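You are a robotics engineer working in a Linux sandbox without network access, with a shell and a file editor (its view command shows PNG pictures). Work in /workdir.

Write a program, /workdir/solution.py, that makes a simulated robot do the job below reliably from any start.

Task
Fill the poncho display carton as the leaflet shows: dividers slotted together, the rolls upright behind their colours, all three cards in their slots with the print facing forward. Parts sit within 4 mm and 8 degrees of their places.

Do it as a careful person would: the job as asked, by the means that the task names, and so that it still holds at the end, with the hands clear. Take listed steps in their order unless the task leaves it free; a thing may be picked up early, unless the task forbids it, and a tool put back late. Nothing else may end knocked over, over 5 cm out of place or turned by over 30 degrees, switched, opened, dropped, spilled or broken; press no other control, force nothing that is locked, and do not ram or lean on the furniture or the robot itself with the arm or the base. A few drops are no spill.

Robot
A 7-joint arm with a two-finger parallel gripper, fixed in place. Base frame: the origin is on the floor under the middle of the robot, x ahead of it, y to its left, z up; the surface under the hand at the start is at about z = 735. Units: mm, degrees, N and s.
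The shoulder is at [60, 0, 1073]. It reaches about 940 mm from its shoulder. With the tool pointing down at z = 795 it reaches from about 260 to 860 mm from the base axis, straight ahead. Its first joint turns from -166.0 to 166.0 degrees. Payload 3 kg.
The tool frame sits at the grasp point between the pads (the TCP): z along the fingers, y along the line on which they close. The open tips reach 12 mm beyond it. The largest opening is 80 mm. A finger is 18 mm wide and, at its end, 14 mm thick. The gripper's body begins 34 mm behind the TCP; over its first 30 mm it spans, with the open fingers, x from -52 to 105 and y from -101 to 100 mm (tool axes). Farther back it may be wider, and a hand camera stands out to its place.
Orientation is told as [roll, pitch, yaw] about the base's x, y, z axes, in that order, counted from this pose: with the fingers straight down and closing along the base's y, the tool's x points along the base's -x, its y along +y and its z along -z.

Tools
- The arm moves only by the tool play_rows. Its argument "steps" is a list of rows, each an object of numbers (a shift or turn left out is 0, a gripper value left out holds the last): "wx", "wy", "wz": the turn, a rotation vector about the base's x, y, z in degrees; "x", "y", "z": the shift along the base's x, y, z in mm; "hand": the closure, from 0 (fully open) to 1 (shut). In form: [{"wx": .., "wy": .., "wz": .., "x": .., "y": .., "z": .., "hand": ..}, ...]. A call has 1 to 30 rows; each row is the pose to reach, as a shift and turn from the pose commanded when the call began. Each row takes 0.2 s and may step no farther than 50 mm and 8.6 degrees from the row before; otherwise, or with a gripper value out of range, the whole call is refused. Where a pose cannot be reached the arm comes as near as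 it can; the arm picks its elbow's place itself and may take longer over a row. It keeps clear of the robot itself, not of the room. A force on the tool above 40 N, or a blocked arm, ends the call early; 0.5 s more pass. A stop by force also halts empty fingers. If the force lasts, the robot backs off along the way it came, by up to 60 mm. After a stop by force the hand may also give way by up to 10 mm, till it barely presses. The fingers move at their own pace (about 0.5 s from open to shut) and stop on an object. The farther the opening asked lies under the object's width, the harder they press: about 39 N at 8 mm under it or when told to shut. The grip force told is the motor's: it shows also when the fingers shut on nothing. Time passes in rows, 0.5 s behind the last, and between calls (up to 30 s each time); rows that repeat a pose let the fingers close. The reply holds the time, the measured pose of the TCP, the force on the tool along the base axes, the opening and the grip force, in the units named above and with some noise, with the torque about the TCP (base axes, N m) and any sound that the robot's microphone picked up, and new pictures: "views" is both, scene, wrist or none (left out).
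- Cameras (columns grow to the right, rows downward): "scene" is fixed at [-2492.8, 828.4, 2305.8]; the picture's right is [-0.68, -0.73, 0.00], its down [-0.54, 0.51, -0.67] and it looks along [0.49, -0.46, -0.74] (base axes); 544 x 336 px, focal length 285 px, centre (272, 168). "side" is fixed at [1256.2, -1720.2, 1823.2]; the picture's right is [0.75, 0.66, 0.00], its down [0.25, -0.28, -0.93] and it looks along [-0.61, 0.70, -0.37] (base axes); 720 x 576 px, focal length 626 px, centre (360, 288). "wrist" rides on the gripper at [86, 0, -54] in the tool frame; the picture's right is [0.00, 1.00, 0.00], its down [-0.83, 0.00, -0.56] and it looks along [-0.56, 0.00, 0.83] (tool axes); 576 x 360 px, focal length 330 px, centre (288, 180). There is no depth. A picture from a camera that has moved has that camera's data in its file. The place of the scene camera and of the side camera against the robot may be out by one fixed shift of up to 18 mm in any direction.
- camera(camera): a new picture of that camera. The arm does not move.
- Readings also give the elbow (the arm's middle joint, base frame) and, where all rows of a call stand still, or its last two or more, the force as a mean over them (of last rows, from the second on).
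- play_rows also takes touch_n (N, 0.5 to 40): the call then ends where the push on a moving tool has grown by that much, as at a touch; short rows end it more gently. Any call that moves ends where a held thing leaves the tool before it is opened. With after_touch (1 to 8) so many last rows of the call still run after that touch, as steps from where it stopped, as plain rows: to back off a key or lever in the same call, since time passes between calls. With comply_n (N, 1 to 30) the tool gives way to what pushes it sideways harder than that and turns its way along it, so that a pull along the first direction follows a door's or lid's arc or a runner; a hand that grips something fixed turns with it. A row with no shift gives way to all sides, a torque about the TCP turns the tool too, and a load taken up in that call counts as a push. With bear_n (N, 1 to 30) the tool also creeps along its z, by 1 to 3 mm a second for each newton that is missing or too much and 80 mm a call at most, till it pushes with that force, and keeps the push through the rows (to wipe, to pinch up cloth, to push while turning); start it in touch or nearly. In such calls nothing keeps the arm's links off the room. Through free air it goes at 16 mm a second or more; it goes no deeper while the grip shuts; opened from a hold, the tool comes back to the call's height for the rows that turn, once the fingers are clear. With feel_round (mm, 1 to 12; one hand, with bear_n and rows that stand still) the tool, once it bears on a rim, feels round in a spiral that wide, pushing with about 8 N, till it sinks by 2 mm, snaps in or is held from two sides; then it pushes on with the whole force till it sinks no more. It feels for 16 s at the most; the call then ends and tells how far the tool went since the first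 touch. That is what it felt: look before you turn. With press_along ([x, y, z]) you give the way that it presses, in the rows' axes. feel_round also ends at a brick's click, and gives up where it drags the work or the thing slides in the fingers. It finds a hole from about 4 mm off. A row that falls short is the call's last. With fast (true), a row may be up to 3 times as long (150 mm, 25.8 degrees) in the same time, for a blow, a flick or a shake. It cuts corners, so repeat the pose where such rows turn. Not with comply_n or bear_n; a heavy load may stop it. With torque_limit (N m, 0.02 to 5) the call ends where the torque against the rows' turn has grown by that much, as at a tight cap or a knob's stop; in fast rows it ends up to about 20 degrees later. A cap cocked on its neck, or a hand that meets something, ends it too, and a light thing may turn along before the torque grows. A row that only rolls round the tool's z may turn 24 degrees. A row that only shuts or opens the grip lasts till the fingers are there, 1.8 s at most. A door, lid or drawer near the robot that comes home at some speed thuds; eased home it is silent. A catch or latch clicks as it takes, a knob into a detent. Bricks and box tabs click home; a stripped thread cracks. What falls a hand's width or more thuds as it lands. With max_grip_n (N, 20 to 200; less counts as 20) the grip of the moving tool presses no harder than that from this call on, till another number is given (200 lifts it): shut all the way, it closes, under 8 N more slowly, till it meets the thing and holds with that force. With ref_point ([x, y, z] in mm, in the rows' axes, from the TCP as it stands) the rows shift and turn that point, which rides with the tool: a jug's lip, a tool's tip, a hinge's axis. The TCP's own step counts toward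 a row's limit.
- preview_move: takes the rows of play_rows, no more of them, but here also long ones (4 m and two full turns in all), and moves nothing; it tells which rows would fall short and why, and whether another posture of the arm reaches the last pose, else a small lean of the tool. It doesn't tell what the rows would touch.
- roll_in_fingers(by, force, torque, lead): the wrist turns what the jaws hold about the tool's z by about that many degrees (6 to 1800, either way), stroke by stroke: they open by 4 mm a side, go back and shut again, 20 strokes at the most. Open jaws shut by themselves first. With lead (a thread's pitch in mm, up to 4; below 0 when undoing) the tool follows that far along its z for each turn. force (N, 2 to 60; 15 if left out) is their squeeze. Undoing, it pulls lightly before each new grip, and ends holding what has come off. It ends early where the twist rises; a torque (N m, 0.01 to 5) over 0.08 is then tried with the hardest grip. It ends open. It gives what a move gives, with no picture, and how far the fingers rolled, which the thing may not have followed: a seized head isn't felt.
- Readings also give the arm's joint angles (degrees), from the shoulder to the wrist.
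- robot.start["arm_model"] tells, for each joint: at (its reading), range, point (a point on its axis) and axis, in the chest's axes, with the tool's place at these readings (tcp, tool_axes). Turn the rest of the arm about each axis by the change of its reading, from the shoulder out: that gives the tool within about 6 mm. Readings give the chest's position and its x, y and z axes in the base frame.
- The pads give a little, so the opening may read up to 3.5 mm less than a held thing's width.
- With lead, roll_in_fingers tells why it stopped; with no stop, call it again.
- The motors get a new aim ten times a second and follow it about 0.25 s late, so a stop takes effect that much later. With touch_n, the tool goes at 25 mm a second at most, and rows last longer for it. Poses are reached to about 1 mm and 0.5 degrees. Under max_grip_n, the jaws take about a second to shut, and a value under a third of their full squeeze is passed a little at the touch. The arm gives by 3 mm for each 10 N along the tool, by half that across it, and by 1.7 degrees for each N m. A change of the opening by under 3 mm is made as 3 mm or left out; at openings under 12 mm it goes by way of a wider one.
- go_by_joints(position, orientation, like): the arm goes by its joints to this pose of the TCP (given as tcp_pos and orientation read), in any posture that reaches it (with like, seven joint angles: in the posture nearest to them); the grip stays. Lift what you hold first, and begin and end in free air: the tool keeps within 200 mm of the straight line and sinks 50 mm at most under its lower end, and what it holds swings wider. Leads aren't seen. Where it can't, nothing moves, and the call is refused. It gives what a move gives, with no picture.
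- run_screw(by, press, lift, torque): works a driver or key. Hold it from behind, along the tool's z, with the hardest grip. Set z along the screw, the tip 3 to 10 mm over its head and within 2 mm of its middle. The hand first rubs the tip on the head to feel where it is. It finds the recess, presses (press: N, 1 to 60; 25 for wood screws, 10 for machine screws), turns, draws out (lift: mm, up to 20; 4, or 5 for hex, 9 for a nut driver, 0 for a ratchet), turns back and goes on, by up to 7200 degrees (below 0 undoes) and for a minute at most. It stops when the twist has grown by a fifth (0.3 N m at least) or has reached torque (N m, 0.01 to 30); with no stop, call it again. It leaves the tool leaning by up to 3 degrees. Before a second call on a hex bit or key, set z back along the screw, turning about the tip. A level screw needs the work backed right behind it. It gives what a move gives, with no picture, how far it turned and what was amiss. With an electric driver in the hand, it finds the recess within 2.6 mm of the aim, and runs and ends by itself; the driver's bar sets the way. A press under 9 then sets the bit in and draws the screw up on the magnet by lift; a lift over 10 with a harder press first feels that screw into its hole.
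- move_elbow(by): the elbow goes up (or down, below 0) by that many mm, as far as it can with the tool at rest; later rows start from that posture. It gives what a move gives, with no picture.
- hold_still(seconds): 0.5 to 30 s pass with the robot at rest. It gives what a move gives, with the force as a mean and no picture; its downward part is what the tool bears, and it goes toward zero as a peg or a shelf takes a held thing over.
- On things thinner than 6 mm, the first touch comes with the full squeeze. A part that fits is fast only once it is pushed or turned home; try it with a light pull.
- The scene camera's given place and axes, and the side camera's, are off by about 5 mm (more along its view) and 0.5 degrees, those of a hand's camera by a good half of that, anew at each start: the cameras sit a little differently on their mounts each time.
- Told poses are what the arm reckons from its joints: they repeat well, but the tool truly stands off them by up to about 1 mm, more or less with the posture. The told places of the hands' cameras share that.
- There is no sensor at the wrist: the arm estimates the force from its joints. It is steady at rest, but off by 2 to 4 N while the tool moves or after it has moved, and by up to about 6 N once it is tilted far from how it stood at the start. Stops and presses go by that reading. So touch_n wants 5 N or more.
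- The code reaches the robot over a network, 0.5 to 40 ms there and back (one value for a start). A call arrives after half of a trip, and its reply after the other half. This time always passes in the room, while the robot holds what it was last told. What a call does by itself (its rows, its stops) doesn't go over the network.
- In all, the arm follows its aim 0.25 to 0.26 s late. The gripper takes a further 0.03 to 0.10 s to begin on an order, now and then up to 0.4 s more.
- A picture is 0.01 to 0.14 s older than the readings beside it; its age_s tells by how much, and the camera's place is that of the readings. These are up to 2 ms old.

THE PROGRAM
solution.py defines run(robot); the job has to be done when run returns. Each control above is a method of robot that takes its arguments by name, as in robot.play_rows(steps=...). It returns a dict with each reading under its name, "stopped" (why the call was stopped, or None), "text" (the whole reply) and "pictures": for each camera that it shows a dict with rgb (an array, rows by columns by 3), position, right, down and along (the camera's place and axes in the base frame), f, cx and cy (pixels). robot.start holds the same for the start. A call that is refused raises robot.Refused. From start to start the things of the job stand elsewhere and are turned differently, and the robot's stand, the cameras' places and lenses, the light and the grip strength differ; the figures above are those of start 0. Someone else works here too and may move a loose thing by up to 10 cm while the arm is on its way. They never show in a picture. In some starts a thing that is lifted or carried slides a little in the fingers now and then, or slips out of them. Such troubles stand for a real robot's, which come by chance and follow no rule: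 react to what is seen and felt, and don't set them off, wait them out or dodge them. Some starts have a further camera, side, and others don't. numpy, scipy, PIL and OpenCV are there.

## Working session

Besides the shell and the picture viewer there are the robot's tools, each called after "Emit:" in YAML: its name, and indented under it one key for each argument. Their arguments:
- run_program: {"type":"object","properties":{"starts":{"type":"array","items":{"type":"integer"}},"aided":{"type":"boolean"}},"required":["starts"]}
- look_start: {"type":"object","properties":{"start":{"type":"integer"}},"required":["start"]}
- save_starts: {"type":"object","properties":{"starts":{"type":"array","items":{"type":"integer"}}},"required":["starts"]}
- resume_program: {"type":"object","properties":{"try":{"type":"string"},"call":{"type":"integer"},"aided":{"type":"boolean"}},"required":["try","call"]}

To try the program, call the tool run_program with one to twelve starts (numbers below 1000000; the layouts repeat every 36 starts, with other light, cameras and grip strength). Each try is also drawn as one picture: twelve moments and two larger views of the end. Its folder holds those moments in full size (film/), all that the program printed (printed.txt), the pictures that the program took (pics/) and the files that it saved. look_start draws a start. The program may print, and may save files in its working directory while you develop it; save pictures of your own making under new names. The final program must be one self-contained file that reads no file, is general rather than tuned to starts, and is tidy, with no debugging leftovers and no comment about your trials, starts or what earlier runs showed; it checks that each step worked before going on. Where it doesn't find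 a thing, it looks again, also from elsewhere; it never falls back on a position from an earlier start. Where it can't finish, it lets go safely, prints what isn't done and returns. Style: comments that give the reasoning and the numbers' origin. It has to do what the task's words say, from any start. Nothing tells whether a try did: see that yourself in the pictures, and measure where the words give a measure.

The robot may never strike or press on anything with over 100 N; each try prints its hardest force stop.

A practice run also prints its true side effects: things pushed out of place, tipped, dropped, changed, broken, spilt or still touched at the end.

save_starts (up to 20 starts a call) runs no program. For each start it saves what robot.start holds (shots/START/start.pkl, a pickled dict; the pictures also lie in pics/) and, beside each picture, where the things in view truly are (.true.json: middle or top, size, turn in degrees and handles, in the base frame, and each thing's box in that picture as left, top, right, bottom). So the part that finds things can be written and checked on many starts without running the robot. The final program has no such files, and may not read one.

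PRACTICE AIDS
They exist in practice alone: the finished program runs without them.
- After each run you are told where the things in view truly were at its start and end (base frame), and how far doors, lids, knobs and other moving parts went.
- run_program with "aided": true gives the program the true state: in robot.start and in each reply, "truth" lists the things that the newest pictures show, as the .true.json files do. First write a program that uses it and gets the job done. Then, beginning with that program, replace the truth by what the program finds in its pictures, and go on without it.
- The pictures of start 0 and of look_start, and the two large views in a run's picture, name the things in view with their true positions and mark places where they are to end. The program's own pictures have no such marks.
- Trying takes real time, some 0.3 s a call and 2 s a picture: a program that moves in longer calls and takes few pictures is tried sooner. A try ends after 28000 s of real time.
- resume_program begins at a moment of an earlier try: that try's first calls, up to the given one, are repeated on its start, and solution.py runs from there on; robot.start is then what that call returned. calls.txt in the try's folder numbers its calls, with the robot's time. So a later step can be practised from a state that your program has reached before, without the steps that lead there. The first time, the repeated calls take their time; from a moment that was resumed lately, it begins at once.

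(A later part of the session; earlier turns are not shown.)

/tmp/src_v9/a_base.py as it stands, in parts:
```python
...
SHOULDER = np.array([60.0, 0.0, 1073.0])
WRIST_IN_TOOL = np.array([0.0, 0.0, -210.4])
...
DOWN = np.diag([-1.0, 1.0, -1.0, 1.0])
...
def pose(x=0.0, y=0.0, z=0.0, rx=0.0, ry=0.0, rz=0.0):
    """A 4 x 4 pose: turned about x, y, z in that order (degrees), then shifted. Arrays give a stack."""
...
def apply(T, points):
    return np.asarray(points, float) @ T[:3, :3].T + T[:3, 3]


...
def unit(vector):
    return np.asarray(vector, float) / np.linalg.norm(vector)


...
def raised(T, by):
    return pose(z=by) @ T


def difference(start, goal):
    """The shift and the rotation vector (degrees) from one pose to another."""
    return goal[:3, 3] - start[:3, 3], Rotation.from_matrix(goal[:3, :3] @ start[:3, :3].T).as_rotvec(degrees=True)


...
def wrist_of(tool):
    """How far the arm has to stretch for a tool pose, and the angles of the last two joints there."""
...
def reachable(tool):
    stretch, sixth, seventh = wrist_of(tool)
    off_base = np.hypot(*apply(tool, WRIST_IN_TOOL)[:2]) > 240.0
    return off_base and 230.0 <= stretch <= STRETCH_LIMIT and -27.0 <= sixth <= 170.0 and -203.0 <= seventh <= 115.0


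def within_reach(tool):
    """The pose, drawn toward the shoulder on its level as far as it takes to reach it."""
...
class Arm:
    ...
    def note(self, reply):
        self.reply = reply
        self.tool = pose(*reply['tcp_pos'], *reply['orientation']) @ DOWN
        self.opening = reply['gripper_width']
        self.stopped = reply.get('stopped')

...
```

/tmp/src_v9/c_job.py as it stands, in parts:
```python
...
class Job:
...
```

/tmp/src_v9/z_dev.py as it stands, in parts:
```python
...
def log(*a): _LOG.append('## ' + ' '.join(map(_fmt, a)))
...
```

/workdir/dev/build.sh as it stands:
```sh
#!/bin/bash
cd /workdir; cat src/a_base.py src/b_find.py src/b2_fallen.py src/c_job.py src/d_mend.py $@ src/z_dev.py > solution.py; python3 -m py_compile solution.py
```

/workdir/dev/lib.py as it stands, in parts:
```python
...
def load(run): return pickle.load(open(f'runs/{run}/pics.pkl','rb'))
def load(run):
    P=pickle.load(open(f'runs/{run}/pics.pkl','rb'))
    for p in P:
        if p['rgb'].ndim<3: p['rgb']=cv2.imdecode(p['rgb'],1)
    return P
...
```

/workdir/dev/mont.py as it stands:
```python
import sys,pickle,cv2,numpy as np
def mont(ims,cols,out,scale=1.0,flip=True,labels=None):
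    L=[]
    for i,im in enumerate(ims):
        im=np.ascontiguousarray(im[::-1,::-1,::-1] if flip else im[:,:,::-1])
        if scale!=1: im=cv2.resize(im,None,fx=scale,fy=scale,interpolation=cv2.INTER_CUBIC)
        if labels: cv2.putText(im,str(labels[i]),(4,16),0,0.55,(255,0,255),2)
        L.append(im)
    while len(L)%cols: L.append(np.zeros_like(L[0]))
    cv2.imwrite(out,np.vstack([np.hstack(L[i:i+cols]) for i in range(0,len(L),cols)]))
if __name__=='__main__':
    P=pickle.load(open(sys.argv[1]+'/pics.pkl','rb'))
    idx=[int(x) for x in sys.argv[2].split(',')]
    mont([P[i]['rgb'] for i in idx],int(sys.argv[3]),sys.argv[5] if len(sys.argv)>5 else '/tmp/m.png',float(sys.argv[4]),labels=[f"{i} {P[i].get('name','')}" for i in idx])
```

```bash
cd /workdir; grep -n "## cal" runs/0[012]*/log.txt | sed 's/runs\///; s/\/log.txt:[0-9]*:## cal//' | awk '{print $1,$2,$3,$4,$5,$6,$7,$8}' | sort -k3 -n -r | head -24; cat dev/cal.py; cat dev/lib.py
```

```text
021_start128 8 0.36 [0.89 0.59 3.96] [365.9 504.86
028_start128 8 0.35 [0.47 0.33 4.62] [366.06 504.72
025_start128 8 0.34 [ 0.05 -0.01 4.64] [365.99
023_start128 8 0.31 [-0.21 0.53 4.75] [365.97 504.67
012_start3 8 0.28 [ 0.87 -1.58 7.75] [435.26
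028_start133 8 0.27 [-0.62 1.19 -1.52] [506.62 505.11
023_start133 8 0.27 [-0.53 0.3 -0.96] [506.67 505.01
021_start134 8 0.26 [ 0.1 -2. 1.07] [399.47
017_start104 7 0.26 [-0.82 -4.09 -5.58] [615.65 -49.75
028_start134 8 0.25 [ 0.15 -2.09 1.1 ]
028_start132 6 0.24 [ 3.32 0.71 -0.93] [398.75
023_start134 8 0.23 [ 0.22 -2.36 1.42] [399.48
020_start122 8 0.23 [-1.94 -2.41 -1.53] [470.21 399.32
013_start16 8 0.23 [ 1.54 1.06 -1.83] [541.44
014_start63 8 0.22 [ 0.07 -0.79 1.25] [399.
014_start43 8 0.22 [-1.63 -2.62 1.23] [504.85 505.32
019_start119 8 0.21 [ 2.08 -1.88 -3.18] [470.58
019_start110 8 0.21 [-1.19 -2.2 1.88] [434.76 505.47
013_start3 8 0.21 [ 0.67 -1.18 7.26] [435.8
013_start13 8 0.21 [-0.61 -0.64 1.39] [400.03 540.5
021_start132 6 0.20 [ 3.71 0.35 -0.67] [398.72
020_start123 8 0.20 [ 0.05 3.29 -7.87] [364.05
018_start104 8 0.20 [-1.04 -4.09 -5.46] [615.58 -49.79
014_start66 6 0.20 [ 3.23 -3.16 6.67] [435.14
import sys,glob,pickle,re,os; sys.path.insert(0,'dev')
from lib import *
exec(open('src/a_base.py').read())
def log(*a): pass
def calset(run):
    c=f'/tmp/cal_{run}.pkl'
    if os.path.exists(c): return pickle.load(open(c,'rb'))
    P=pickle.load(open(f'runs/{run}/pics.pkl','rb'))
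    Q=[p for p in P[:40] if 'calibrate' in p['who'] and 'find_carton' not in p['who']][-8:]
    for p in Q:
        if p['rgb'].ndim<3: p['rgb']=cv2.imdecode(p['rgb'],1)
    pickle.dump(Q,open(c,'wb')); return Q
def true_carton(c):
    g=50/np.sqrt(2); x,y=(399.3+g*np.round((c[i,3]-399.3)/g) for i in (0,1))
    return pose(x,y,746,rz=45)
if __name__=='__main__':
  for run in sys.argv[1:]:
    Q=calset(run); views=[];cs=[]
    for p in Q:
        v=View(p,p['tool'],np.eye(4)); c,a=fit_edges(v,p['bench'],RIM_EDGES,(8.,3.,1.5),True)
        if a>=12: views.append(v); cs.append(c)
    m,c,e=fit_mount(views,cs)
    d=inverse(true_carton(c))@c
    marks=[edge_marks(v,cc,RIM_EDGES,1.5) for v,cc in zip(views,cs)]
    print(run,len(views),f'f={views[0].focal:.0f}',round(e,2),m[:3,3],Rotation.from_matrix(m[:3,:3]).as_rotvec(degrees=True),'carton',d[:3,3],round(heading(d),2))
    for v,k in zip(views,marks):
        r=mark_errors(v,v.told@m,c,k); out=[]
        for sel in (k[:,2]<-81,k[:,2]>81,k[:,3]<-111,k[:,3]>111):
            out.append(f'{sel.sum():2d}:{np.median(r[sel]):+.2f}({r[sel].std():.2f})' if sel.any() else ' '*14)
        print('    ',*out)
import sys,pickle,json,time,glob; sys.path.insert(0,'src'); sys.path.insert(0,'dev')
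import numpy as np,cv2
from mont import mont
np.set_printoptions(precision=2,suppress=True,linewidth=170)
def load(run): return pickle.load(open(f'runs/{run}/pics.pkl','rb'))
def load(run):
    P=pickle.load(open(f'runs/{run}/pics.pkl','rb'))
    for p in P:
        if p['rgb'].ndim<3: p['rgb']=cv2.imdecode(p['rgb'],1)
    return P
def mat_of(run):
    import re
    for l in open(f'runs/{run}/log.txt'):
        if l.startswith('## MAT'): return np.array(eval(l[7:])).reshape(4,4)
```

```bash
cd /workdir; ls runs/*/pics.pkl | wc -l; ls /tmp/cal_* 2>/dev/null | wc -l; python3 dev/cal.py 028_start128 028_start133 028_start134 028_start135 2>&1; for f in runs/0[12]*/log.txt; do grep -m1 "## cal" $f | sed "s|^|$(basename $(dirname $f)) |"; done | python3 -c "
import sys,re,numpy as np
seen=set()
g=50/np.sqrt(2)
for l in sys.stdin:
    s=l.split()[0].split('start')[1]
    if s in seen: continue
    seen.add(s)
    n=[float(x) for x in re.findall(r'-?\d+\.?\d*',l.split('## cal')[1])]
    if len(n)<9: continue
    x,y=n[5:7]; d=[v-(399.3+g*round((v-399.3)/g)) for v in (x,y)]
    u,v=(d[0]+d[1])/2**.5,(d[1]-d[0])/2**.5
    print(s,int(n[0]),n[1],f'u{u:+.1f} v{v:+.1f} z{n[7]-746:+.1f} h{n[8]-45:+.2f}',end=' | ')
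"
```

```text
97
3
028_start128 8 f=330 0.35 [0.47 0.33 4.62] [ 0.23 -0.11  0.26] carton [ 1.04 -1.95 -0.06] -0.24
     21:-0.18(0.17) 22:+0.70(0.25) 12:+0.77(0.12) 10:-0.86(0.17)
     22:+0.13(0.30) 22:+0.53(0.23) 12:+1.16(0.10) 12:-0.37(0.17)
     22:-0.26(0.28) 22:+0.28(0.24) 12:-0.29(0.19) 12:-0.14(0.25)
     22:-0.55(0.13) 22:-0.17(0.17) 12:+0.65(0.31) 12:+0.48(0.07)
     22:+0.29(0.14) 22:-0.28(0.16) 12:-0.47(0.32) 12:+0.21(0.04)
     22:+0.37(0.16) 22:+0.34(0.25) 12:+0.25(0.08) 12:+0.05(0.35)
     22:+0.69(0.40) 22:-0.03(0.18) 12:-0.02(0.15) 12:+0.17(0.12)
     22:-0.38(0.30) 22:-0.25(0.32) 12:-0.68(0.12) 12:-1.17(0.27)
028_start133 8 f=330 0.27 [-0.62  1.19 -1.52] [ 0.16  0.3  -0.04] carton [ 0.71 -1.07  1.4 ] -0.08
     21:-0.48(0.22) 22:+0.45(0.22) 12:+0.20(0.14) 11:-0.23(0.18)
     22:-0.08(0.12) 22:+0.22(0.31) 12:+0.35(0.07) 12:-0.17(0.11)
     22:-0.05(0.34) 22:+0.25(0.29) 12:+0.52(0.13) 12:-0.05(0.05)
     22:-0.53(0.16) 22:-0.21(0.22) 12:-0.16(0.25) 12:+0.37(0.28)
     22:+0.40(0.24) 22:+0.53(0.23) 12:+0.10(0.23) 12:+0.68(0.03)
     22:-0.20(0.32) 22:+0.01(0.22) 12:-0.48(0.12) 12:-0.12(0.23)
     22:+0.08(0.32) 22:-0.31(0.36) 12:-0.10(0.26) 12:-0.06(0.16)
     22:+0.36(0.30) 22:+0.39(0.36) 12:-0.02(0.26) 12:+0.26(0.17)
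028_start134 8 f=330 0.25 [ 0.15 -2.09  1.1 ] [-0.07  0.03  0.26] carton [-0.15 -0.25  1.  ] -0.01
     21:-0.05(0.25) 22:+0.35(0.21) 12:+0.15(0.12) 11:-0.15(0.23)
     22:+0.10(0.38) 22:+0.20(0.20) 12:-0.07(0.11) 12:-0.28(0.11)
     22:+0.01(0.19) 22:-0.12(0.28) 12:+0.38(0.15) 12:+0.37(0.08)
     22:-0.65(0.17) 22:-0.45(0.20) 12:+0.29(0.25) 10:+0.30(0.06)
     22:+0.17(0.24) 22:+0.78(0.22) 12:+0.06(0.25) 12:-0.06(0.12)
     22:-0.33(0.27) 22:+0.09(0.20) 12:-0.04(0.26) 12:-0.14(0.20)
     22:+0.06(0.36) 22:+0.02(0.20) 11:-0.21(0.23) 12:-0.25(0.13)
     22:-0.09(0.37) 22:+0.16(0.27) 12:-0.03(0.19) 12:-0.06(0.13)
028_start135 8 f=330 0.17 [ 0.24 -2.07  5.79] [ 0.28 -0.17  0.01] carton [-0.04  0.09  0.88] -0.06
     21:+0.05(0.18) 22:+0.10(0.16) 12:+0.07(0.07) 11:+0.26(0.17)
     22:-0.19(0.26) 22:-0.17(0.15) 12:-0.10(0.06) 12:-0.25(0.14)
     22:-0.06(0.21) 22:-0.13(0.24) 12:+0.43(0.13) 12:-0.09(0.07)
     22:-0.34(0.10) 22:+0.11(0.11) 12:-0.07(0.12) 12:-0.31(0.11)
     22:+0.06(0.17) 22:+0.17(0.15) 12:-0.03(0.10) 12:-0.15(0.12)
     22:+0.08(0.22) 22:+0.11(0.15) 12:-0.04(0.07) 12:+0.07(0.16)
     22:+0.08(0.21) 22:+0.06(0.20) 12:-0.05(0.17) 12:-0.25(0.11)
     22:+0.14(0.30) 22:+0.03(0.27) 12:+0.20(0.12) 12:+0.34(0.11)
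0 8 0.15 u-0.7 v-0.2 z+0.4 h-0.08 | 1 8 0.14 u+0.5 v-1.1 z-0.0 h-0.06 | 2 8 0.19 u+1.1 v+0.3 z+0.1 h+0.04 | 3 8 0.28 u+1.4 v+0.5 z-0.8 h-0.23 | 4 8 0.17 u+0.7 v-0.1 z+0.5 h+0.09 | 5 8 0.17 u+0.3 v-0.1 z-0.1 h-0.06 | 6 8 0.14 u+0.3 v-0.3 z-0.2 h-0.03 | 13 8 0.21 u+0.4 v-0.7 z+0.6 h-0.06 | 16 8 0.23 u+0.8 v-0.2 z+0.2 h-0.08 | 19 8 0.18 u-0.5 v-0.3 z+0.7 h-0.02 | 35 8 0.16 u+0.1 v-0.2 z+0.7 h-0.02 | 7 8 0.15 u+0.7 v+0.1 z+0.4 h-0.01 | 36 8 0.18 u-0.2 v-0.8 z+1.3 h-0.08 | 39 8 0.14 u+0.8 v+0.3 z+1.1 h+0.06 | 43 8 0.22 u-0.4 v+0.3 z+0.9 h+0.07 | 45 8 0.18 u-0.6 v-0.0 z+1.3 h+0.06 | 47 8 0.14 u-0.4 v+0.2 z+0.1 h-0.10 | 49 8 0.16 u+1.0 v-0.2 z+1.2 h+0.05 | 52 8 0.14 u+0.5 v-0.0 z+0.6 h+0.02 | 55 8 0.13 u+0.5 v+0.7 z+0.9 h+0.12 | 56 8 0.15 u+0.1 v+0.4 z+0.9 h-0.05 | 58 8 0.18 u-0.1 v-0.1 z+1.1 h-0.07 | 63 8 0.22 u-0.5 v-0.0 z+0.4 h-0.06 | 66 6 0.2 u+0.5 v-0.2 z+1.0 h-0.06 | 100 8 0.15 u+0.5 v-0.2 z+0.5 h-0.03 | 101 8 0.19 u+0.3 v+1.0 z+0.7 h+0.00 | 102 8 0.13 u+0.5 v+0.2 z+0.5 h-0.10 | 103 8 0.18 u-0.8 v-0.6 z+0.9 h+0.01 | 104 8 0.19 u+10.4 v+4.5 z+0.5 h-44.94 | 105 8 0.16 u+1.6 v+0.2 z+1.2 h-0.10 | 106 8 0.15 u+8.3 v+4.7 z+0.9 h-45.15 | 107 8 0.14 u+0.4 v-0.2 z+0.9 h+0.02 | 108 8 0.19 u+0.2 v+0.3 z+1.1 h-0.08 | 109 8 0.17 u+0.1 v+0.2 z+0.1 h-0.01 | 110 8 0.21 u+0.1 v-0.0 z+0.8 h-0.02 | 111 8 0.18 u+0.1 v+0.2 z+1.0 h-0.05 | 112 8 0.19 u+0.8 v-0.1 z+0.1 h-0.03 | 113 8 0.15 u-0.4 v+0.1 z+0.9 h+0.01 | 114 8 0.18 u+1.2 v-0.8 z+1.2 h-0.09 | 115 8 0.16 u+0.1 v+0.4 z+0.9 h+0.05 | 116 8 0.13 u+0.1 v-0.3 z+1.6 h+0.00 | 117 8 0.14 u-0.4 v+0.2 z+0.8 h+0.01 | 118 8 0.19 u+0.7 v-0.5 z+1.0 h+0.01 | 119 8 0.21 u+0.2 v-0.6 z+0.6 h-0.10 | 120 8 0.17 u+0.2 v-0.3 z+0.8 h-0.01 | 121 8 0.14 u+0.3 v-0.2 z+1.0 h+0.01 | 122 8 0.23 u+0.2 v-0.1 z+1.2 h+0.00 | 123 8 0.2 u+0.0 v-0.1 z+1.0 h-0.01 | 124 7 0.16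 u+0.4 v+0.1 z+0.5 h-0.08 | 125 8 0.16 u+1.3 v-0.4 z+2.0 h-0.08 | 126 8 0.18 u+0.5 v-1.0 z+1.2 h-0.10 | 127 8 0.17 u+0.6 v-0.0 z+0.9 h-0.09 | 128 8 0.36 u+1.0 v-1.7 z+0.5 h-0.10 | 129 8 0.15 u+0.6 v+0.2 z+0.5 h+0.02 | 130 8 0.17 u-0.0 v+0.4 z+1.1 h-0.03 | 131 8 0.17 u+0.6 v-0.3 z+1.3 h-0.06 | 132 6 0.2 u-0.1 v+0.7 z+1.1 h+0.16 | 133 8 0.19 u+0.6 v-1.1 z+1.2 h-0.16 | 134 8 0.26 u-0.1 v-0.3 z+0.9 h+0.01 | 135 8 0.15 u+0.0 v+0.2 z-0.1 h-0.03 | 136 8 0.19 u+0.4 v+0.4 z+0.8 h+0.16 | 137 8 0.13 u-0.3 v+0.5 z+1.1 h+0.06 | 
```

```bash
cd /workdir; grep -n -A45 "## sheet left_short" runs/028_start128/log.txt | head -62 | cut -c1-210; python3 - <<'E'
import pickle,sys
sys.path.insert(0,'dev')
from lib import *
P=pickle.load(open('runs/028_start128/pics.pkl','rb'))
for i in range(50,62):
    print(i,P[i]['name'],P[i]['call'],[ (o['name'],o['centre'],o['size'],o['yaw'],o['tilt']) for o in P[i]['truth'] if 'carton' in o['name'] or 'short' in o['name'] or 'cross' in o['name']][:3])
print(P[52]['truth'][0])
print([o['name'] for o in P[52]['truth']])
E
```

```text
232:## sheet left_short_divider [-1.41  0.33  0.  ] 0.58
233-## grip left short divider 0 90 0.00 0 20
234-189 t=437.0 fit_sheets/fit_sheet/take_sheet/take_sheet/set_jaws {'max_grip_n': 200} p=[-130.31  275.8   217.16] F=[-0.9, 0.8, -0.2] w=21.8 g=0.0 q3=-2.3
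235-190 t=439.9 fit_sheets/fit_sheet/take_sheet/take_sheet/go/swing  p=[-69.5  276.41 230.36] F=[-1.5, 0.1, 0.0] w=21.8 g=0.0 q3=4.2
236-191 t=445.4 fit_sheets/fit_sheet/take_sheet/take_sheet/go {'touch_n': 15} p=[-70.35 276.26 105.66] F=[0.8, 0.1, 0.7] w=21.8 g=0.1 q3=3.1
237-192 t=449.0 fit_sheets/fit_sheet/take_sheet/take_sheet {'touch_n': 8} p=[-69.57 276.62  36.26] F=[0.2, 1.2, 0.7] w=21.8 g=0.1 q3=2.0
238-193 t=449.9 fit_sheets/fit_sheet/take_sheet/take_sheet/grasp/set_jaws {'max_grip_n': 40} p=[-71.13 276.74  35.86] F=[-1.6, -2.1, 1.0] w=3.0 g=27.6 q3=2.2
239-194 t=450.9 fit_sheets/fit_sheet/take_sheet/take_sheet/look  p=[-71.13 276.74  35.86] F=[-1.7, -1.6, 0.5] w=3.0 g=27.6 q3=2.2 PIC 52
240-195 t=452.0 fit_sheets/fit_sheet/take_sheet/take_sheet  p=[-70.2  276.12  51.86] F=[-0.6, 0.8, -1.3] w=3.0 g=27.6 q3=2.2
241-196 t=453.0 fit_sheets/fit_sheet/take_sheet/take_sheet  p=[-70.41 275.62  75.46] F=[0.7, 1.7, -0.6] w=3.0 g=26.6 q3=2.6
242-197 t=454.5 fit_sheets/fit_sheet/insert_sheet/check_carton/look_at/go  p=[-70.06 276.26 248.36] F=[-0.4, 1.4, -1.6] w=3.0 g=27.4 q3=3.1
243-198 t=456.8 _sheets/fit_sheet/insert_sheet/check_carton/look_at/go/swing  p=[-82.7   -0.5  257.26] F=[-0.2, 0.0, -0.9] w=3.0 g=26.7 q3=-2.2
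244-199 t=457.7 fit_sheets/fit_sheet/insert_sheet/check_carton/look_at/look  p=[-82.64  -0.15 257.26] F=[-0.4, -0.1, -1.3] w=3.0 g=26.4 q3=-2.2 PIC 53
245-## track 24 [ 1.46 -0.79] -0.24
246-200 t=458.9 fit_sheets/fit_sheet/insert_sheet/enter_slot/go/swing  p=[ -5.01  53.39 248.66] F=[0.9, -0.2, -0.1] w=3.0 g=26.9 q3=8.1
247-201 t=462.8 fit_sheets/fit_sheet/insert_sheet/enter_slot/go {'touch_n': 15} p=[ -5.01  53.68 165.36] F=[-1.5, 0.7, 1.1] w=3.0 g=26.8 q3=7.7
248-202 t=463.7 fit_sheets/fit_sheet/insert_sheet/enter_slot  p=[ -3.24  53.49 140.26] F=[-0.4, -0.1, 0.3] w=3.0 g=27.3 q3=7.4
249-203 t=464.6 fit_sheets/fit_sheet/insert_sheet/enter_slot/look  p=[ -3.24  53.35 140.46] F=[-0.2, -0.4, 0.5] w=3.0 g=26.6 q3=7.4 PIC 54
250-204 t=470.4 fit_sheets/fit_sheet/insert_sheet/enter_slot {'touch_n': 8} p=[-0.42 53.67 79.16] F=[-3.0, -1.9, 5.4] w=3.0 g=26.8 q3=7.8
251-205 t=471.5 fit_sheets/fit_sheet/insert_sheet/enter_slot {'touch_n': 9} p=[-0.56 53.67 77.56] F=[-0.4, 0.0, 3.9] w=3.0 g=27.3 q3=7.9 STOP: stopped in row 3: touch
252-## seated left_short_divider 0 -6 True 37.70 [-0.61 -1.05 37.7 ]
253-206 t=472.5 fit_sheets/fit_sheet/insert_sheet/enter_slot/look  p=[-0.63 53.74 77.56] F=[0.1, 0.9, 3.2] w=3.0 g=26.9 q3=8.0 PIC 55
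254-## MISSED
255-207 t=474.4 fit_sheets/fit_sheet/insert_sheet/enter_slot  p=[ -0.12  52.68 127.96] F=[0.1, 0.3, -0.9] w=3.0 g=27.2 q3=9.2
256-208 t=475.8 fit_sheets/fit_sheet/insert_sheet/level_on_mat/go  p=[ -0.54  52.68 248.76] F=[-0.1, 0.3, -0.5] w=3.0 g=26.8 q3=11.1
257-209 t=478.9 fit_sheets/fit_sheet/insert_sheet/level_on_mat/go/swing  p=[-145.85  -48.46  248.76] F=[1.1, 0.8, -1.4] w=3.0 g=26.9 q3=1.4
258-210 t=486.1 fit_sheets/fit_sheet/insert_sheet/level_on_mat/go {'touch_n': 15} p=[-145.91  -48.67   81.26] F=[0.6, 0.8, 0.1] w=3.0 g=27.1 q3=2.3
259-211 t=489.2 fit_sheets/fit_sheet/insert_sheet/level_on_mat {'touch_n': 12} p=[-145.15  -47.89   53.26] F=[0.5, 0.2, -0.5] w=3.0 g=27.1 q3=1.5 STOP: stopped in row 13 touch
260-## levelled 17.40
261-212 t=490.8 fit_sheets/fit_sheet/insert_sheet/check_carton/look_at/go  p=[-146.34  -48.54  249.16] F=[0.1, 0.3, -0.4] w=3.0 g=27.2 q3=4.7
262-213 t=493.7 _sheets/fit_sheet/insert_sheet/check_carton/look_at/go/swing  p=[-82.95  -0.4  257.46] F=[0.6, -0.3, 1.2] w=3.0 g=26.4 q3=9.5
263-214 t=494.7 fit_sheets/fit_sheet/insert_sheet/check_carton/look_at/look  p=[-82.88  -0.33 257.16] F=[0.4, -0.7, 0.8] w=3.0 g=27.0 q3=9.5 PIC 56
264-## track 24 [0.28 0.28] -0.17
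265-215 t=496.0 fit_sheets/fit_sheet/insert_sheet/enter_slot/go/swing  p=[ -7.14  52.78 248.96] F=[0.8, -0.4, -0.6] w=3.0 g=27.0 q3=11.2
266-216 t=499.2 fit_sheets/fit_sheet/insert_sheet/enter_slot/go {'touch_n': 15} p=[ -7.07  52.85 182.76] F=[0.5, 1.0, -0.1] w=3.0 g=27.3 q3=7.5
267-217 t=499.9 fit_sheets/fit_sheet/insert_sheet/enter_slot  p=[ -4.39  53.04 158.66] F=[0.9, -0.6, -0.1] w=3.0 g=26.8 q3=7.3
268-218 t=500.8 fit_sheets/fit_sheet/insert_sheet/enter_slot/look  p=[ -4.66  52.75 158.46] F=[0.9, -0.6, -0.1] w=3.0 g=27.2 q3=7.3 PIC 57
269-219 t=506.4 fit_sheets/fit_sheet/insert_sheet/enter_slot {'touch_n': 8} p=[-0.42 52.83 94.86] F=[0.9, 0.1, 0.5] w=3.0 g=26.6 q3=8.1
270-220 t=508.4 fit_sheets/fit_sheet/insert_sheet/enter_slot {'touch_n': 9} p=[ 0.06 53.61 77.26] F=[-1.7, 0.0, 3.5] w=3.0 g=26.7 q3=7.5 STOP: stopped in row 7: touch
271-## seated left_short_divider 0 -6 True 20.00 [-0.7  -0.07 20.  ]
272-221 t=509.3 fit_sheets/fit_sheet/insert_sheet/enter_slot/look  p=[-0.01 53.54 77.56] F=[-0.6, 0.8, 1.0] w=3.0 g=27.5 q3=7.7 PIC 58
273-## MISSED
274-222 t=511.6 fit_sheets/fit_sheet/insert_sheet/enter_slot  p=[ -0.78  53.17 145.56] F=[0.3, 0.9, -0.6] w=3.0 g=26.8 q3=9.1
275-223 t=512.8 fit_sheets/fit_sheet/insert_sheet/level_on_mat/go  p=[ -0.78  53.03 247.96] F=[-0.5, -0.8, -2.5] w=3.0 g=27.3 q3=10.6
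276-224 t=515.9 fit_sheets/fit_sheet/insert_sheet/level_on_mat/go/swing  p=[-146.33  -49.26  248.46] F=[0.7, 1.2, 0.5] w=3.0 g=27.0 q3=0.8
277-225 t=522.4 fit_sheets/fit_sheet/insert_sheet/level_on_mat/go {'touch_n': 15} p=[-145.76  -49.54   98.06] F=[-0.4, 0.3, 1.0] w=3.0 g=26.9 q3=1.8
--
398:## sheet left_short_divider [ 1.3  -5.84  0.  ] 0.11
399-321 t=752.0 fit_sheets/see_sheet/look_at/go/swing  p=[-116.39  275.39  262.76] F=[-0.7, -0.1, -1.0] w=80.0 g=0.1 q3=13.4
400-322 t=752.9 fit_sheets/see_sheet/look_at/look  p=[-116.46  275.32  262.96] F=[-1.0, 0.8, -1.0] w=80.0 g=0.0 q3=13.4 PIC 78
401:## sheet left_short_divider [ 6.74 -4.7   0.  ] 0.08
402-## TROUBLE the left short divider is not in its stand
403-323 t=755.1 fit_sheets/recover/recover/empty_hand {'touch_n': 15} p=[-108.75  275.25  302.46] F=[-0.4, -0.4, -1.9] w=80.0 g=0.1 q3=13.6
404-324 t=757.0 fit_sheets/restand/check_carton/look_at/go/swing  p=[-82.86  -0.42 259.66] F=[0.5, 0.5, -0.1] w=80.0 g=0.1 q3=4.7
405-325 t=757.8 fit_sheets/restand/check_carton/look_at/go {'touch_n': 15} p=[-83.08   0.21 257.56] F=[0.2, 0.9, 0.1] w=80.0 g=0.1 q3=4.7
406-326 t=758.7 fit_sheets/restand/check_carton/look_at/look  p=[-83.08   0.21 257.36] F=[0.2, 0.7, -0.1] w=80.0 g=0.1 q3=4.7 PIC 79
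407-## track 24 [0.14 0.2 ] -0.18
408-327 t=761.1 fit_sheets/restand/find_mat/look_at/go/swing  p=[-159.84  272.96  279.46] F=[0.3, 1.0, -1.1] w=80.0 g=0.0 q3=-1.2
409-328 t=762.8 fit_sheets/restand/find_mat/look_at/look  p=[-160.79  274.14  279.36] F=[1.0, 0.3, -0.8] w=80.0 g=0.1 q3=-1.2 PIC 80
410-## rack [0.35 0.29 0.  ] 19
411-329 t=764.9 fit_sheets/restand/find_fallen_sheet/views_round/go/swing  p=[-125.76  247.84  280.36] F=[-1.9, 0.8, -0.6] w=80.0 g=0.0 q3=-5.5
412-330 t=765.8 fit_sheets/restand/find_fallen_sheet/views_round/look  p=[-125.69  247.91  280.46] F=[-1.6, 0.8, -0.6] w=80.0 g=0.0 q3=-5.5 PIC 81
50 enter_slot 181 [('short divider', [122.0, 652.0, 774.0], [154.0, 3.0, 56.0], -45.0, 0), ('short divider', [152.0, 683.0, 774.0], [154.0, 3.0, 56.0], -45.0, 0), ('short divider', [183.0, 713.0, 774.0], [154.0, 3.0, 56.0], -45.0, 0)]
51 see_sheet_at 188 [('short divider', [122.0, 652.0, 774.0], [154.0, 3.0, 56.0], -45.0, 0), ('short divider', [152.0, 683.0, 774.0], [154.0, 3.0, 56.0], -45.0, 0), ('short divider', [183.0, 713.0, 774.0], [154.0, 3.0, 56.0], -45.0, 0)]
52 take_sheet 194 [('short divider', [122.0, 653.0, 774.0], [154.0, 3.0, 56.0], -45.0, 1), ('short divider', [152.0, 683.0, 774.0], [154.0, 3.0, 56.0], -45.0, 0), ('short divider', [183.0, 713.0, 774.0], [154.0, 3.0, 56.0], -45.0, 0)]
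53 check_carton_at 199 [('short divider', [308.0, 447.0, 995.0], [154.0, 3.0, 56.0], -135.0, 0), ('short divider', [152.0, 683.0, 774.0], [154.0, 3.0, 56.0], -45.0, 0), ('short divider', [183.0, 713.0, 774.0], [154.0, 3.0, 56.0], -45.0, 0)]
54 enter_slot 203 [('short divider', [330.0, 542.0, 878.0], [154.0, 3.0, 56.0], -136.0, 5), ('short divider', [152.0, 683.0, 774.0], [154.0, 3.0, 56.0], -45.0, 0), ('short divider', [183.0, 713.0, 774.0], [154.0, 3.0, 56.0], -45.0, 0)]
55 enter_slot 206 [('short divider', [333.0, 545.0, 816.0], [154.0, 3.0, 56.0], -136.0, 17), ('short divider', [152.0, 683.0, 774.0], [154.0, 3.0, 56.0], -45.0, 0), ('short divider', [183.0, 713.0, 774.0], [154.0, 3.0, 56.0], -45.0, 0)]
56 check_carton_at 214 [('short divider', [311.0, 449.0, 996.0], [154.0, 3.0, 56.0], -136.0, 13), ('short divider', [152.0, 683.0, 774.0], [154.0, 3.0, 56.0], -45.0, 0), ('short divider', [183.0, 713.0, 774.0], [154.0, 3.0, 56.0], -45.0, 0)]
57 enter_slot 218 [('short divider', [331.0, 542.0, 898.0], [154.0, 3.0, 56.0], -136.0, 19), ('short divider', [152.0, 683.0, 774.0], [154.0, 3.0, 56.0], -45.0, 0), ('short divider', [183.0, 713.0, 774.0], [154.0, 3.0, 56.0], -45.0, 0)]
58 enter_slot 221 [('short divider', [333.0, 546.0, 817.0], [154.0, 3.0, 56.0], -136.0, 17), ('short divider', [152.0, 683.0, 774.0], [154.0, 3.0, 56.0], -45.0, 0), ('short divider', [183.0, 713.0, 774.0], [154.0, 3.0, 56.0], -45.0, 0)]
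59 check_carton_at 229 [('short divider', [310.0, 450.0, 997.0], [154.0, 3.0, 56.0], -136.0, 14), ('short divider', [152.0, 683.0, 774.0], [154.0, 3.0, 56.0], -45.0, 0), ('short divider', [183.0, 713.0, 774.0], [154.0, 3.0, 56.0], -45.0, 0)]
60 enter_slot 233 [('short divider', [329.0, 542.0, 897.0], [154.0, 3.0, 56.0], -136.0, 19), ('short divider', [152.0, 683.0, 774.0], [154.0, 3.0, 56.0], -45.0, 0), ('short divider', [183.0, 713.0, 774.0], [154.0, 3.0, 56.0], -45.0, 0)]
61 enter_slot 236 [('short divider', [332.0, 546.0, 816.0], [154.0, 3.0, 56.0], -136.0, 16), ('short divider', [152.0, 683.0, 774.0], [154.0, 3.0, 56.0], -45.0, 0), ('short divider', [183.0, 713.0, 774.0], [154.0, 3.0, 56.0], -45.0, 0)]
{'name': 'long divider', 'centre': [386.0, 524.0, 778.0], 'size': [221.0, 3.0, 56.0], 'yaw': -46.0, 'tilt': 0, 'foot_top_z': [750.0, 806.0]}
['long divider', 'long divider', 'short divider', 'short divider', 'short divider', 'yellow poncho roll', 'yellow poncho roll', 'yellow poncho roll', 'red poncho roll', 'red poncho roll', 'red poncho roll', 'blue poncho roll', 'blue poncho roll', 'blue poncho roll', 'green poncho roll', 'green poncho roll']
```

```bash
cd /workdir; cp solution.py /tmp/sol_drop.py; cat > solution.py <<'E'
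def run(robot):
    def show(r):
        t=[o for o in r.get('truth',[]) if 'short' in o['name']][:1]
        print(r['tcp_pos'],r['contact_force'],r['torque'],r['grip_force'],r['stopped'] and r['stopped'][:60],[(o['centre'],o['tilt']) for o in t])
    show(robot.play_rows(steps=[{'z':-10},{'z':-22},{'z':-22}],views='wrist'))
    for i in range(10):
        r=robot.play_rows(steps=[{'z':-1.5},{'z':-3},{'z':-3},{'z':-3}],views='wrist'); show(r)
        if r['contact_force'][2]>25: break
    show(robot.play_rows(steps=[{'z':30},{'z':60}],views='wrist'))
E
```

```text
(no output)
```

Emit:
resume_program:
  try: "028_start128"
  call: 210
  aided: true

```text
start 128: the program ran to its end; ended at 502 s after 12 calls; force stops 0; side effects: poncho cross0 is still touched; picture: runs/029_start128/film.png
truly, at the start (base frame, mm): long divider middle [60.0, 590.0, 774.0], turned -45.0 degrees; long divider middle [91.0, 621.0, 774.0], turned -45.0 degrees; short divider middle [121.0, 651.0, 774.0], turned -45.0 degrees; short divider middle [151.0, 682.0, 774.0], turned -45.0 degrees; short divider middle [182.0, 712.0, 774.0], turned -45.0 degrees; yellow poncho roll middle [511.0, 141.0, 796.0], turned 24.0 degrees; yellow poncho roll middle [571.0, 328.0, 796.0], turned -51.0 degrees; yellow poncho roll middle [397.0, 270.0, 796.0], turned -70.0 degrees; red poncho roll middle [571.0, 212.0, 796.0], turned -35.0 degrees; red poncho roll middle [629.0, 386.0, 796.0], turned -50.0 degrees; red poncho roll middle [455.0, 328.0, 796.0], turned -69.0 degrees; blue poncho roll middle [641.0, 273.0, 796.0], turned 58.0 degrees; blue poncho roll middle [455.0, 212.0, 796.0], turned -53.0 degrees; blue poncho roll middle [513.0, 386.0, 796.0], turned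 -68.0 degrees; green poncho roll middle [687.0, 328.0, 796.0], turned -33.0 degrees; green poncho roll middle [513.0, 270.0, 796.0], turned -52.0 degrees
truly, at the end (base frame, mm): long divider middle [387.0, 524.0, 778.0], turned -46.0 degrees; long divider middle [348.0, 487.0, 778.0], turned 134.0 degrees; short divider middle [299.0, 369.0, 829.0], turned -45.0 degrees; short divider middle [152.0, 683.0, 774.0], turned -45.0 degrees; short divider middle [183.0, 713.0, 774.0], turned -45.0 degrees; yellow poncho roll middle [511.0, 141.0, 796.0], turned 24.0 degrees; yellow poncho roll middle [572.0, 328.0, 796.0], turned -51.0 degrees; yellow poncho roll middle [398.0, 271.0, 796.0], turned -70.0 degrees; red poncho roll middle [572.0, 212.0, 796.0], turned -35.0 degrees; red poncho roll middle [630.0, 386.0, 796.0], turned -50.0 degrees; red poncho roll middle [456.0, 328.0, 796.0], turned -69.0 degrees; blue poncho roll middle [641.0, 273.0, 796.0], turned 58.0 degrees; blue poncho roll middle [456.0, 212.0, 796.0], turned -53.0 degrees; blue poncho roll middle [514.0, 386.0, 796.0], turned -68.0 degrees; green poncho roll middle [688.0, 328.0, 796.0], turned -33.0 degrees; green poncho roll middle [514.0, 270.0, 796.0], turned -52.0 degrees
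[298.3, 368.5, 804.7] [0.8, -0.8, 0.8] [0.09, 0.19, -0.01] 26.6 None [([297.0, 371.0, 798.0], 17)]
[298.0, 368.2, 802.2] [0.3, -0.5, 1.2] [0.0, 0.05, 0.09] 26.5 None [([296.0, 370.0, 795.0], 17)]
[297.8, 369.0, 801.0] [-1.1, -0.2, 6.3] [-0.25, -0.04, -0.06] 27.3 None [([296.0, 371.0, 794.0], 16)]
[297.5, 370.2, 799.4] [-4.1, 0.7, 9.8] [-0.19, -0.04, -0.14] 27.0 None [([296.0, 372.0, 792.0], 14)]
[296.6, 370.8, 797.3] [-5.2, 2.4, 11.6] [-0.05, -0.03, -0.16] 27.3 None [([295.0, 373.0, 790.0], 13)]
[296.3, 371.5, 794.8] [-6.8, 4.1, 12.9] [-0.07, 0.01, -0.19] 26.4 None [([295.0, 373.0, 788.0], 11)]
[298.9, 368.7, 787.7] [-0.1, 0.6, 2.7] [-0.16, -0.05, -0.02] 27.4 None [([298.0, 370.0, 781.0], 6)]
[298.2, 369.5, 785.8] [-1.7, 0.6, 5.2] [-0.36, -0.12, -0.06] 26.7 None [([298.0, 370.0, 779.0], 4)]
[298.0, 369.9, 783.1] [-2.5, 3.2, 5.6] [-0.4, -0.08, -0.09] 27.1 None [([298.0, 371.0, 777.0], 2)]
[298.6, 368.7, 780.2] [-1.1, 1.4, 6.4] [-0.35, 0.07, -0.1] 27.3 None [([299.0, 369.0, 774.0], 0)]
[298.9, 369.0, 780.1] [-2.0, -1.3, 14.0] [-0.4, 0.12, -0.05] 26.9 None [([299.0, 369.0, 774.0], 0)]
[298.9, 368.0, 834.5] [0.7, 0.5, -0.2] [-0.12, 0.12, 0.02] 27.2 None [([299.0, 369.0, 829.0], 0)]
```

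```bash
cd /workdir; grep -B3 -A3 "REFUSED" runs/028_start134/log.txt | tail -22 | cut -c1-230; echo; grep -B3 -A3 "REFUSED" runs/028_start133/log.txt | sed -n 8,40p | cut -c1-230; grep "## MAT\|## cal" runs/028_start13[346]/log.txt | cut -c1-300; python3 - <<'E'
import pickle,glob
f=sorted(glob.glob('/workdir/shots/*/start.pkl'))[0]
s=pickle.load(open(f,'rb')); print(s['arm_model']); print(s['text'][:1500])
E
```

```text
112 t=262.0 fit_sheets/restand/rescue/look  p=[-48.58  51.95 229.6 ] F=[0.2, -1.9, -1.3] w=3.1 g=36.0 q3=-1.1 PIC 35
113 t=263.4 fit_sheets/restand/rescue/put_in_stand/go  p=[-48.65  51.6  365.1 ] F=[1.5, -0.8, 0.2] w=3.1 g=35.8 q3=0.6
## REFUSED
114 t=267.5 fit_sheets/restand/rescue/put_in_stand/go/swing  p=[-115.22  374.25  365.3 ] F=[1.5, -1.0, -2.1] w=3.1 g=35.5 q3=7.0
115 t=280.6 fit_sheets/restand/rescue/put_in_stand/go {'touch_n': 15} p=[-116.    375.03   68.4 ] F=[1.4, -0.8, -1.5] w=3.1 g=36.2 q3=8.6
116 t=284.3 fit_sheets/restand/rescue/put_in_stand {'touch_n': 10} p=[-115.93  374.67   29.6 ] F=[1.1, -0.5, -1.5] w=3.1 g=35.2 q3=8.3 STOP: stopped in row 16 touch
--
## OFF [-176.72 -114.48    1.93] -0.00 -0.01
## RESCUE -71.39 0 16 [ 0. 65.  8.] 92.73 [ 0.   -0.87  0.5 ] [ 0. -1.  0.] [ 0.96 -0.28  0.  ]
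758 t=2115.3 fit_sheets/restand/rescue/pick_up/set_jaws {'max_grip_n': 200} p=[-25.2  161.76 279.8 ] F=[0.8, 0.7, 0.5] w=16.1 g=0.0 q3=0.5
## REFUSED
759 t=2119.1 fit_sheets/restand/rescue/pick_up/go/swing  p=[-263.4   229.78  261.  ] F=[2.7, 1.4, -3.5] w=16.1 g=0.0 q3=41.9
## TROUBLE the arm was short of its aim
760 t=2120.0 fit_sheets/recover/recover/empty_hand/set_jaws {'max_grip_n': 200} p=[-263.26  229.77  261.  ] F=[2.6, 1.4, -3.5] w=26.3 g=0.1 q3=41.9
--
## OFF [-176.99 -114.98    1.74] -0.00 0.01
## RESCUE -71.39 0 16 [  0. -65.   8.] 92.73 [0.   0.87 0.5 ] [0. 1. 0.] [ 0.96 -0.28  0.  ]
788 t=2221.9 fit_sheets/restand/rescue/pick_up/set_jaws {'max_grip_n': 200} p=[-50.17 184.23 280.5 ] F=[2.4, 0.2, -1.2] w=15.9 g=0.1 q3=-1.1
## REFUSED
789 t=2227.5 fit_sheets/restand/rescue/pick_up/go/swing  p=[-244.24  225.82  262.6 ] F=[1.4, 1.0, -3.8] w=15.9 g=0.2 q3=24.3
## TROUBLE the arm was short of its aim
## Traceback (most recent call last):

--
722 t=1713.8 fit_sheets/restand/rescue  p=[-19.41 259.31 171.2 ] F=[0.8, -2.1, -2.9] w=3.0 g=20.1 q3=51.9
723 t=1714.7 fit_sheets/restand/rescue/look  p=[-19.49 259.25 170.7 ] F=[0.9, -2.1, -3.0] w=3.0 g=20.0 q3=51.9 PIC 180
724 t=1716.0 fit_sheets/restand/rescue/put_in_stand/go  p=[-19.41 259.31 310.6 ] F=[1.3, -1.2, -1.6] w=3.0 g=20.0 q3=59.7
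## REFUSED
725 t=1720.4 fit_sheets/restand/rescue/put_in_stand/go/swing  p=[-29.5 233.2 309.1] F=[-0.1, 0.1, 0.1] w=3.0 g=20.3 q3=19.5
## TROUBLE the arm was short of its aim
## REFUSED
726 t=1721.1 fit_sheets/recover/recover/empty_hand/put_in_stand/go/swing  p=[-30.18 232.31 308.5 ] F=[-1.0, 0.0, -0.3] w=3.0 g=19.8 q3=18.9
727 t=1732.6 fit_sheets/recover/recover/empty_hand {'touch_n': 8} p=[-29.78 233.07  46.5 ] F=[0.3, -0.2, 4.5] w=3.0 g=20.1 q3=-0.1 STOP: stopped in row 8: touch
728 t=1733.5 fit_sheets/recover/recover/empty_hand/set_jaws {'max_grip_n': 200} p=[-30.16 232.73  45.5 ] F=[0.7, 0.6, 1.7] w=22.1 g=0.1 q3=-1.3
--
1014 t=2530.6 fit_sheets/restand/rescue  p=[-27.48 260.88 169.7 ] F=[3.1, -1.7, -1.3] w=3.0 g=20.0 q3=52.1
1015 t=2531.5 fit_sheets/restand/rescue/look  p=[-27.42 260.81 169.4 ] F=[3.1, -1.6, -1.3] w=3.0 g=20.5 q3=52.1 PIC 263
1016 t=2532.9 fit_sheets/restand/rescue/put_in_stand/go  p=[-27.08 260.44 310.5 ] F=[1.8, -1.4, -3.1] w=3.0 g=20.2 q3=60.1
## REFUSED
1017 t=2537.3 fit_sheets/restand/rescue/put_in_stand/go/swing  p=[-31.77 234.05 309.1 ] F=[1.0, -2.5, -0.5] w=3.0 g=19.8 q3=19.4
## TROUBLE the arm was short of its aim
## REFUSED
1018 t=2538.0 fit_sheets/recover/recover/empty_hand/put_in_stand/go/swing  p=[-32.6  233.03 308.3 ] F=[1.3, -1.1, 0.6] w=3.0 g=19.7 q3=18.8
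1019 t=2549.5 fit_sheets/recover/recover/empty_hand {'touch_n': 8} p=[-32.36 232.17  47.  ] F=[2.9, -0.2, 3.5] w=3.0 g=20.4 q3=-1.7 STOP: stopped in row 8: touch
1020 t=2551.4 fit_sheets/recover/recover/empty_hand/set_jaws {'max_grip_n': 200} p=[-32.78 232.19  47.1 ] F=[1.5, 0.4, 0.9] w=22.1 g=0.1 q3=-1.0
--
1297 t=3360.6 fit_sheets/restand/rescue  p=[-31.77 262.22 167.1 ] F=[1.2, -1.9, -1.2] w=3.0 g=20.2 q3=52.1
1298 t=3361.5 fit_sheets/restand/rescue/look  p=[-31.77 262.22 166.9 ] F=[1.3, -1.8, -1.2] w=3.0 g=20.0 q3=52.1 PIC 347
1299 t=3362.8 fit_sheets/restand/rescue/put_in_stand/go  p=[-32.66 262.76 295.5 ] F=[0.9, -0.3, -2.2] w=3.0 g=19.6 q3=60.8
## REFUSED
1300 t=3367.2 fit_sheets/restand/rescue/put_in_stand/go/swing  p=[-33.37 245.38 294.5 ] F=[3.1, -1.2, -1.0] w=3.0 g=20.0 q3=14.3
1301 t=3375.8 fit_sheets/restand/rescue/put_in_stand/go {'touch_n': 15} p=[-32.86 244.36  90.  ] F=[0.5, -1.6, 1.7] w=3.0 g=20.0 q3=1.6
1302 t=3378.0 fit_sheets/restand/rescue/put_in_stand {'touch_n': 10} p=[-32.68 245.21  76.3 ] F=[3.4, 0.7, -0.4] w=3.0 g=20.4 q3=-1.1 STOP: stopped in row 8: touch
--
1642 t=4372.8 fit_sheets/restand/rescue  p=[-20.49 261.55 182.6 ] F=[3.2, -2.6, -3.1] w=3.0 g=20.0 q3=52.4
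1643 t=4373.7 fit_sheets/restand/rescue/look  p=[-20.62 261.7  182.4 ] F=[3.2, -2.6, -3.2] w=3.0 g=20.2 q3=52.3 PIC 450
runs/028_start133/log.txt:## cal 8 0.27 [-0.62  1.19 -1.52] [506.62 505.11 747.4 ] 44.92
runs/028_start133/log.txt:## MAT [0.7076154383010802, -0.7065977579061303, 0.0, 507.03623675021737, 0.7065977579061304, 0.7076154383010803, 0.0, 505.7686375573619, 0.0, 0.0, 1.0, 747.3969835840069, 0.0, 0.0, 0.0, 1.0]
runs/028_start134/log.txt:## cal 8 0.25 [ 0.15 -2.09  1.1 ] [399.37 399.02 747.  ] 44.99
runs/028_start134/log.txt:## MAT [0.7071972852222868, -0.7070162655655299, 0.0, 400.37652948358937, 0.70701626556553, 0.7071972852222868, 0.0, 399.4229398317624, 0.0, 0.0, 0.9999999999999998, 746.997052228567, 0.0, 0.0, 0.0, 1.0]
runs/028_start136/log.txt:## cal 8 0.18 [-3.65 -0.33  1.56] [399.2  399.8  747.09] 45.13
runs/028_start136/log.txt:## MAT [0.7057030314652605, -0.7085077496970247, 0.0, 399.23252900350997, 0.7085077496970247, 0.7057030314652607, 0.0, 400.3528223509091, 0.0, 0.0, 0.9999999999999999, 747.0876885253061, 0.0, 0.0, 0.0, 1.0]
{'at': [27.37, -5.06, 0.19, 133.17, 0.0, 51.87, 27.54], 'range': [[-164.0, 164.0], [-99.0, 99.0], [-164.0, 164.0], [6.0, 174.0], [-164.0, 164.0], [-33.0, 179.0], [-209.0, 119.0]], 'point': [[60.0, 0.0, 0.0], [60.0, 0.0, 0.0], [35.2, -12.8, 314.8], [108.1, 25.2, 322.0], [421.1, 188.6, 150.0], [421.1, 188.6, 150.0], [499.1, 229.3, 43.0]], 'axis': [[0.0, 0.0, 1.0], [-0.4598, 0.888, 0.0], [-0.0783, -0.0406, 0.9961], [-0.4628, 0.8865, -0.0003], [0.6976, 0.364, -0.6172], [-0.4628, 0.8865, -0.0003], [0.0004, -0.0001, -1.0]], 'slides': [False, False, False, False, False, False, False], 'tcp': [499.2, 229.3, -57.0], 'tool_axes': [[-1.0, -0.0005, -0.0004], [-0.0005, 1.0, -0.0001], [0.0004, -0.0001, -1.0]]}
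time_s: 0.0
tcp_pos: [499.2, 229.3, 1015.9]
orientation: [0.0, 0.0, 0.0]
contact_force: [-0.4, 0.3, 0.0]
torque: [-0.06, -0.05, 0.02]
gripper_width: 79.9
grip_force: 0.0
joint angles: [27.4, -5.1, 0.2, 133.2, 0.0, 51.9, 27.5]
elbow: [108.0, 25.1, 1394.8]
chest position: [-0.2, -0.0, 1073.0]
chest axes: [[1.0, 0.0, 0.0], [0.0, 1.0, 0.0], [0.0, 0.0, 1.0]]
```

```bash
cd /workdir; cat > dev/x_reach.py <<'E'


def dipped_to(tool, most):
    axis = np.cross(tool[:3, 2], (0, 0, -1))
    lean = np.degrees(np.arccos(np.clip(-tool[2, 2], -1, 1)))
    dip = max(0, lean - most)
    d = tool.copy(); d[:3, :3] = Rotation.from_rotvec(dip * unit(axis + 1e-9), degrees=True).as_matrix() @ tool[:3, :3]
    return d, dip


def do(self):
    arm = self.arm; robot = arm.robot
    rng = np.random.default_rng(int(robot.start['pictures']['wrist']['rgb'].sum()))
    n = 0
    while n < 40:
        r = rng.choice((565, 640, 715))
        self.carton = mat = pose(rz=45) @ pose(r, 0, 746)
        u, v, z = rng.uniform(-230, 60), rng.uniform(-100, 400), rng.choice((2, 10, 60, 120))
        lean, az, roll = rng.uniform(40, 100), rng.uniform(-180, 180), rng.choice((0, 90, 180, 270)) + rng.normal(0, 15)
        tool = mat @ pose(u, v, z, rz=az) @ pose(ry=-lean) @ pose(rz=roll) @ DOWN
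        if not (reachable(tool) and reachable(raised(tool, 40))): continue
        n += 1
        out = []
        for most in (30, 0):
            d, dip = dipped_to(tool, most)
            high = within_reach(raised(d, 746 + 280 - tool[2, 3]))
            ok = reachable(high)
            wrist = apply(high, WRIST_IN_TOOL) - SHOULDER
            like = [np.degrees(np.arctan2(wrist[1], wrist[0])), 20, 0, 110, 0, 55, wrist_of(high)[2]]
            turn = Rotation.from_matrix((high @ DOWN)[:3, :3]).as_euler('xyz', degrees=True)
            try:
                arm.note(robot.go_by_joints(position=high[:3, 3].tolist(), orientation=turn.tolist(), like=[float(a) for a in like])); arm.aim = high
            except robot.Refused as e:
                out.append((most, ok, 'REFUSED')); continue
            rows = [dict(zip(('x', 'y', 'z', 'wx', 'wy', 'wz'), np.concatenate(difference(high, T)).tolist())) for T in (raised(tool, 40), tool)]
            p = robot.preview_move(steps=rows)
            if n < 3: log('KEYS', list(p))
            out.append((most, ok, np.round(arm.reply['joint angles']).astype(int).tolist(), p['text'][:330]))
        log('CASE', r, np.array([u, v, z, lean, az, roll]).round(), np.round(wrist_of(tool)), *out)
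Job.do = do
E
dev/build.sh dev/x_reach.py
```

```text
(no output)
```

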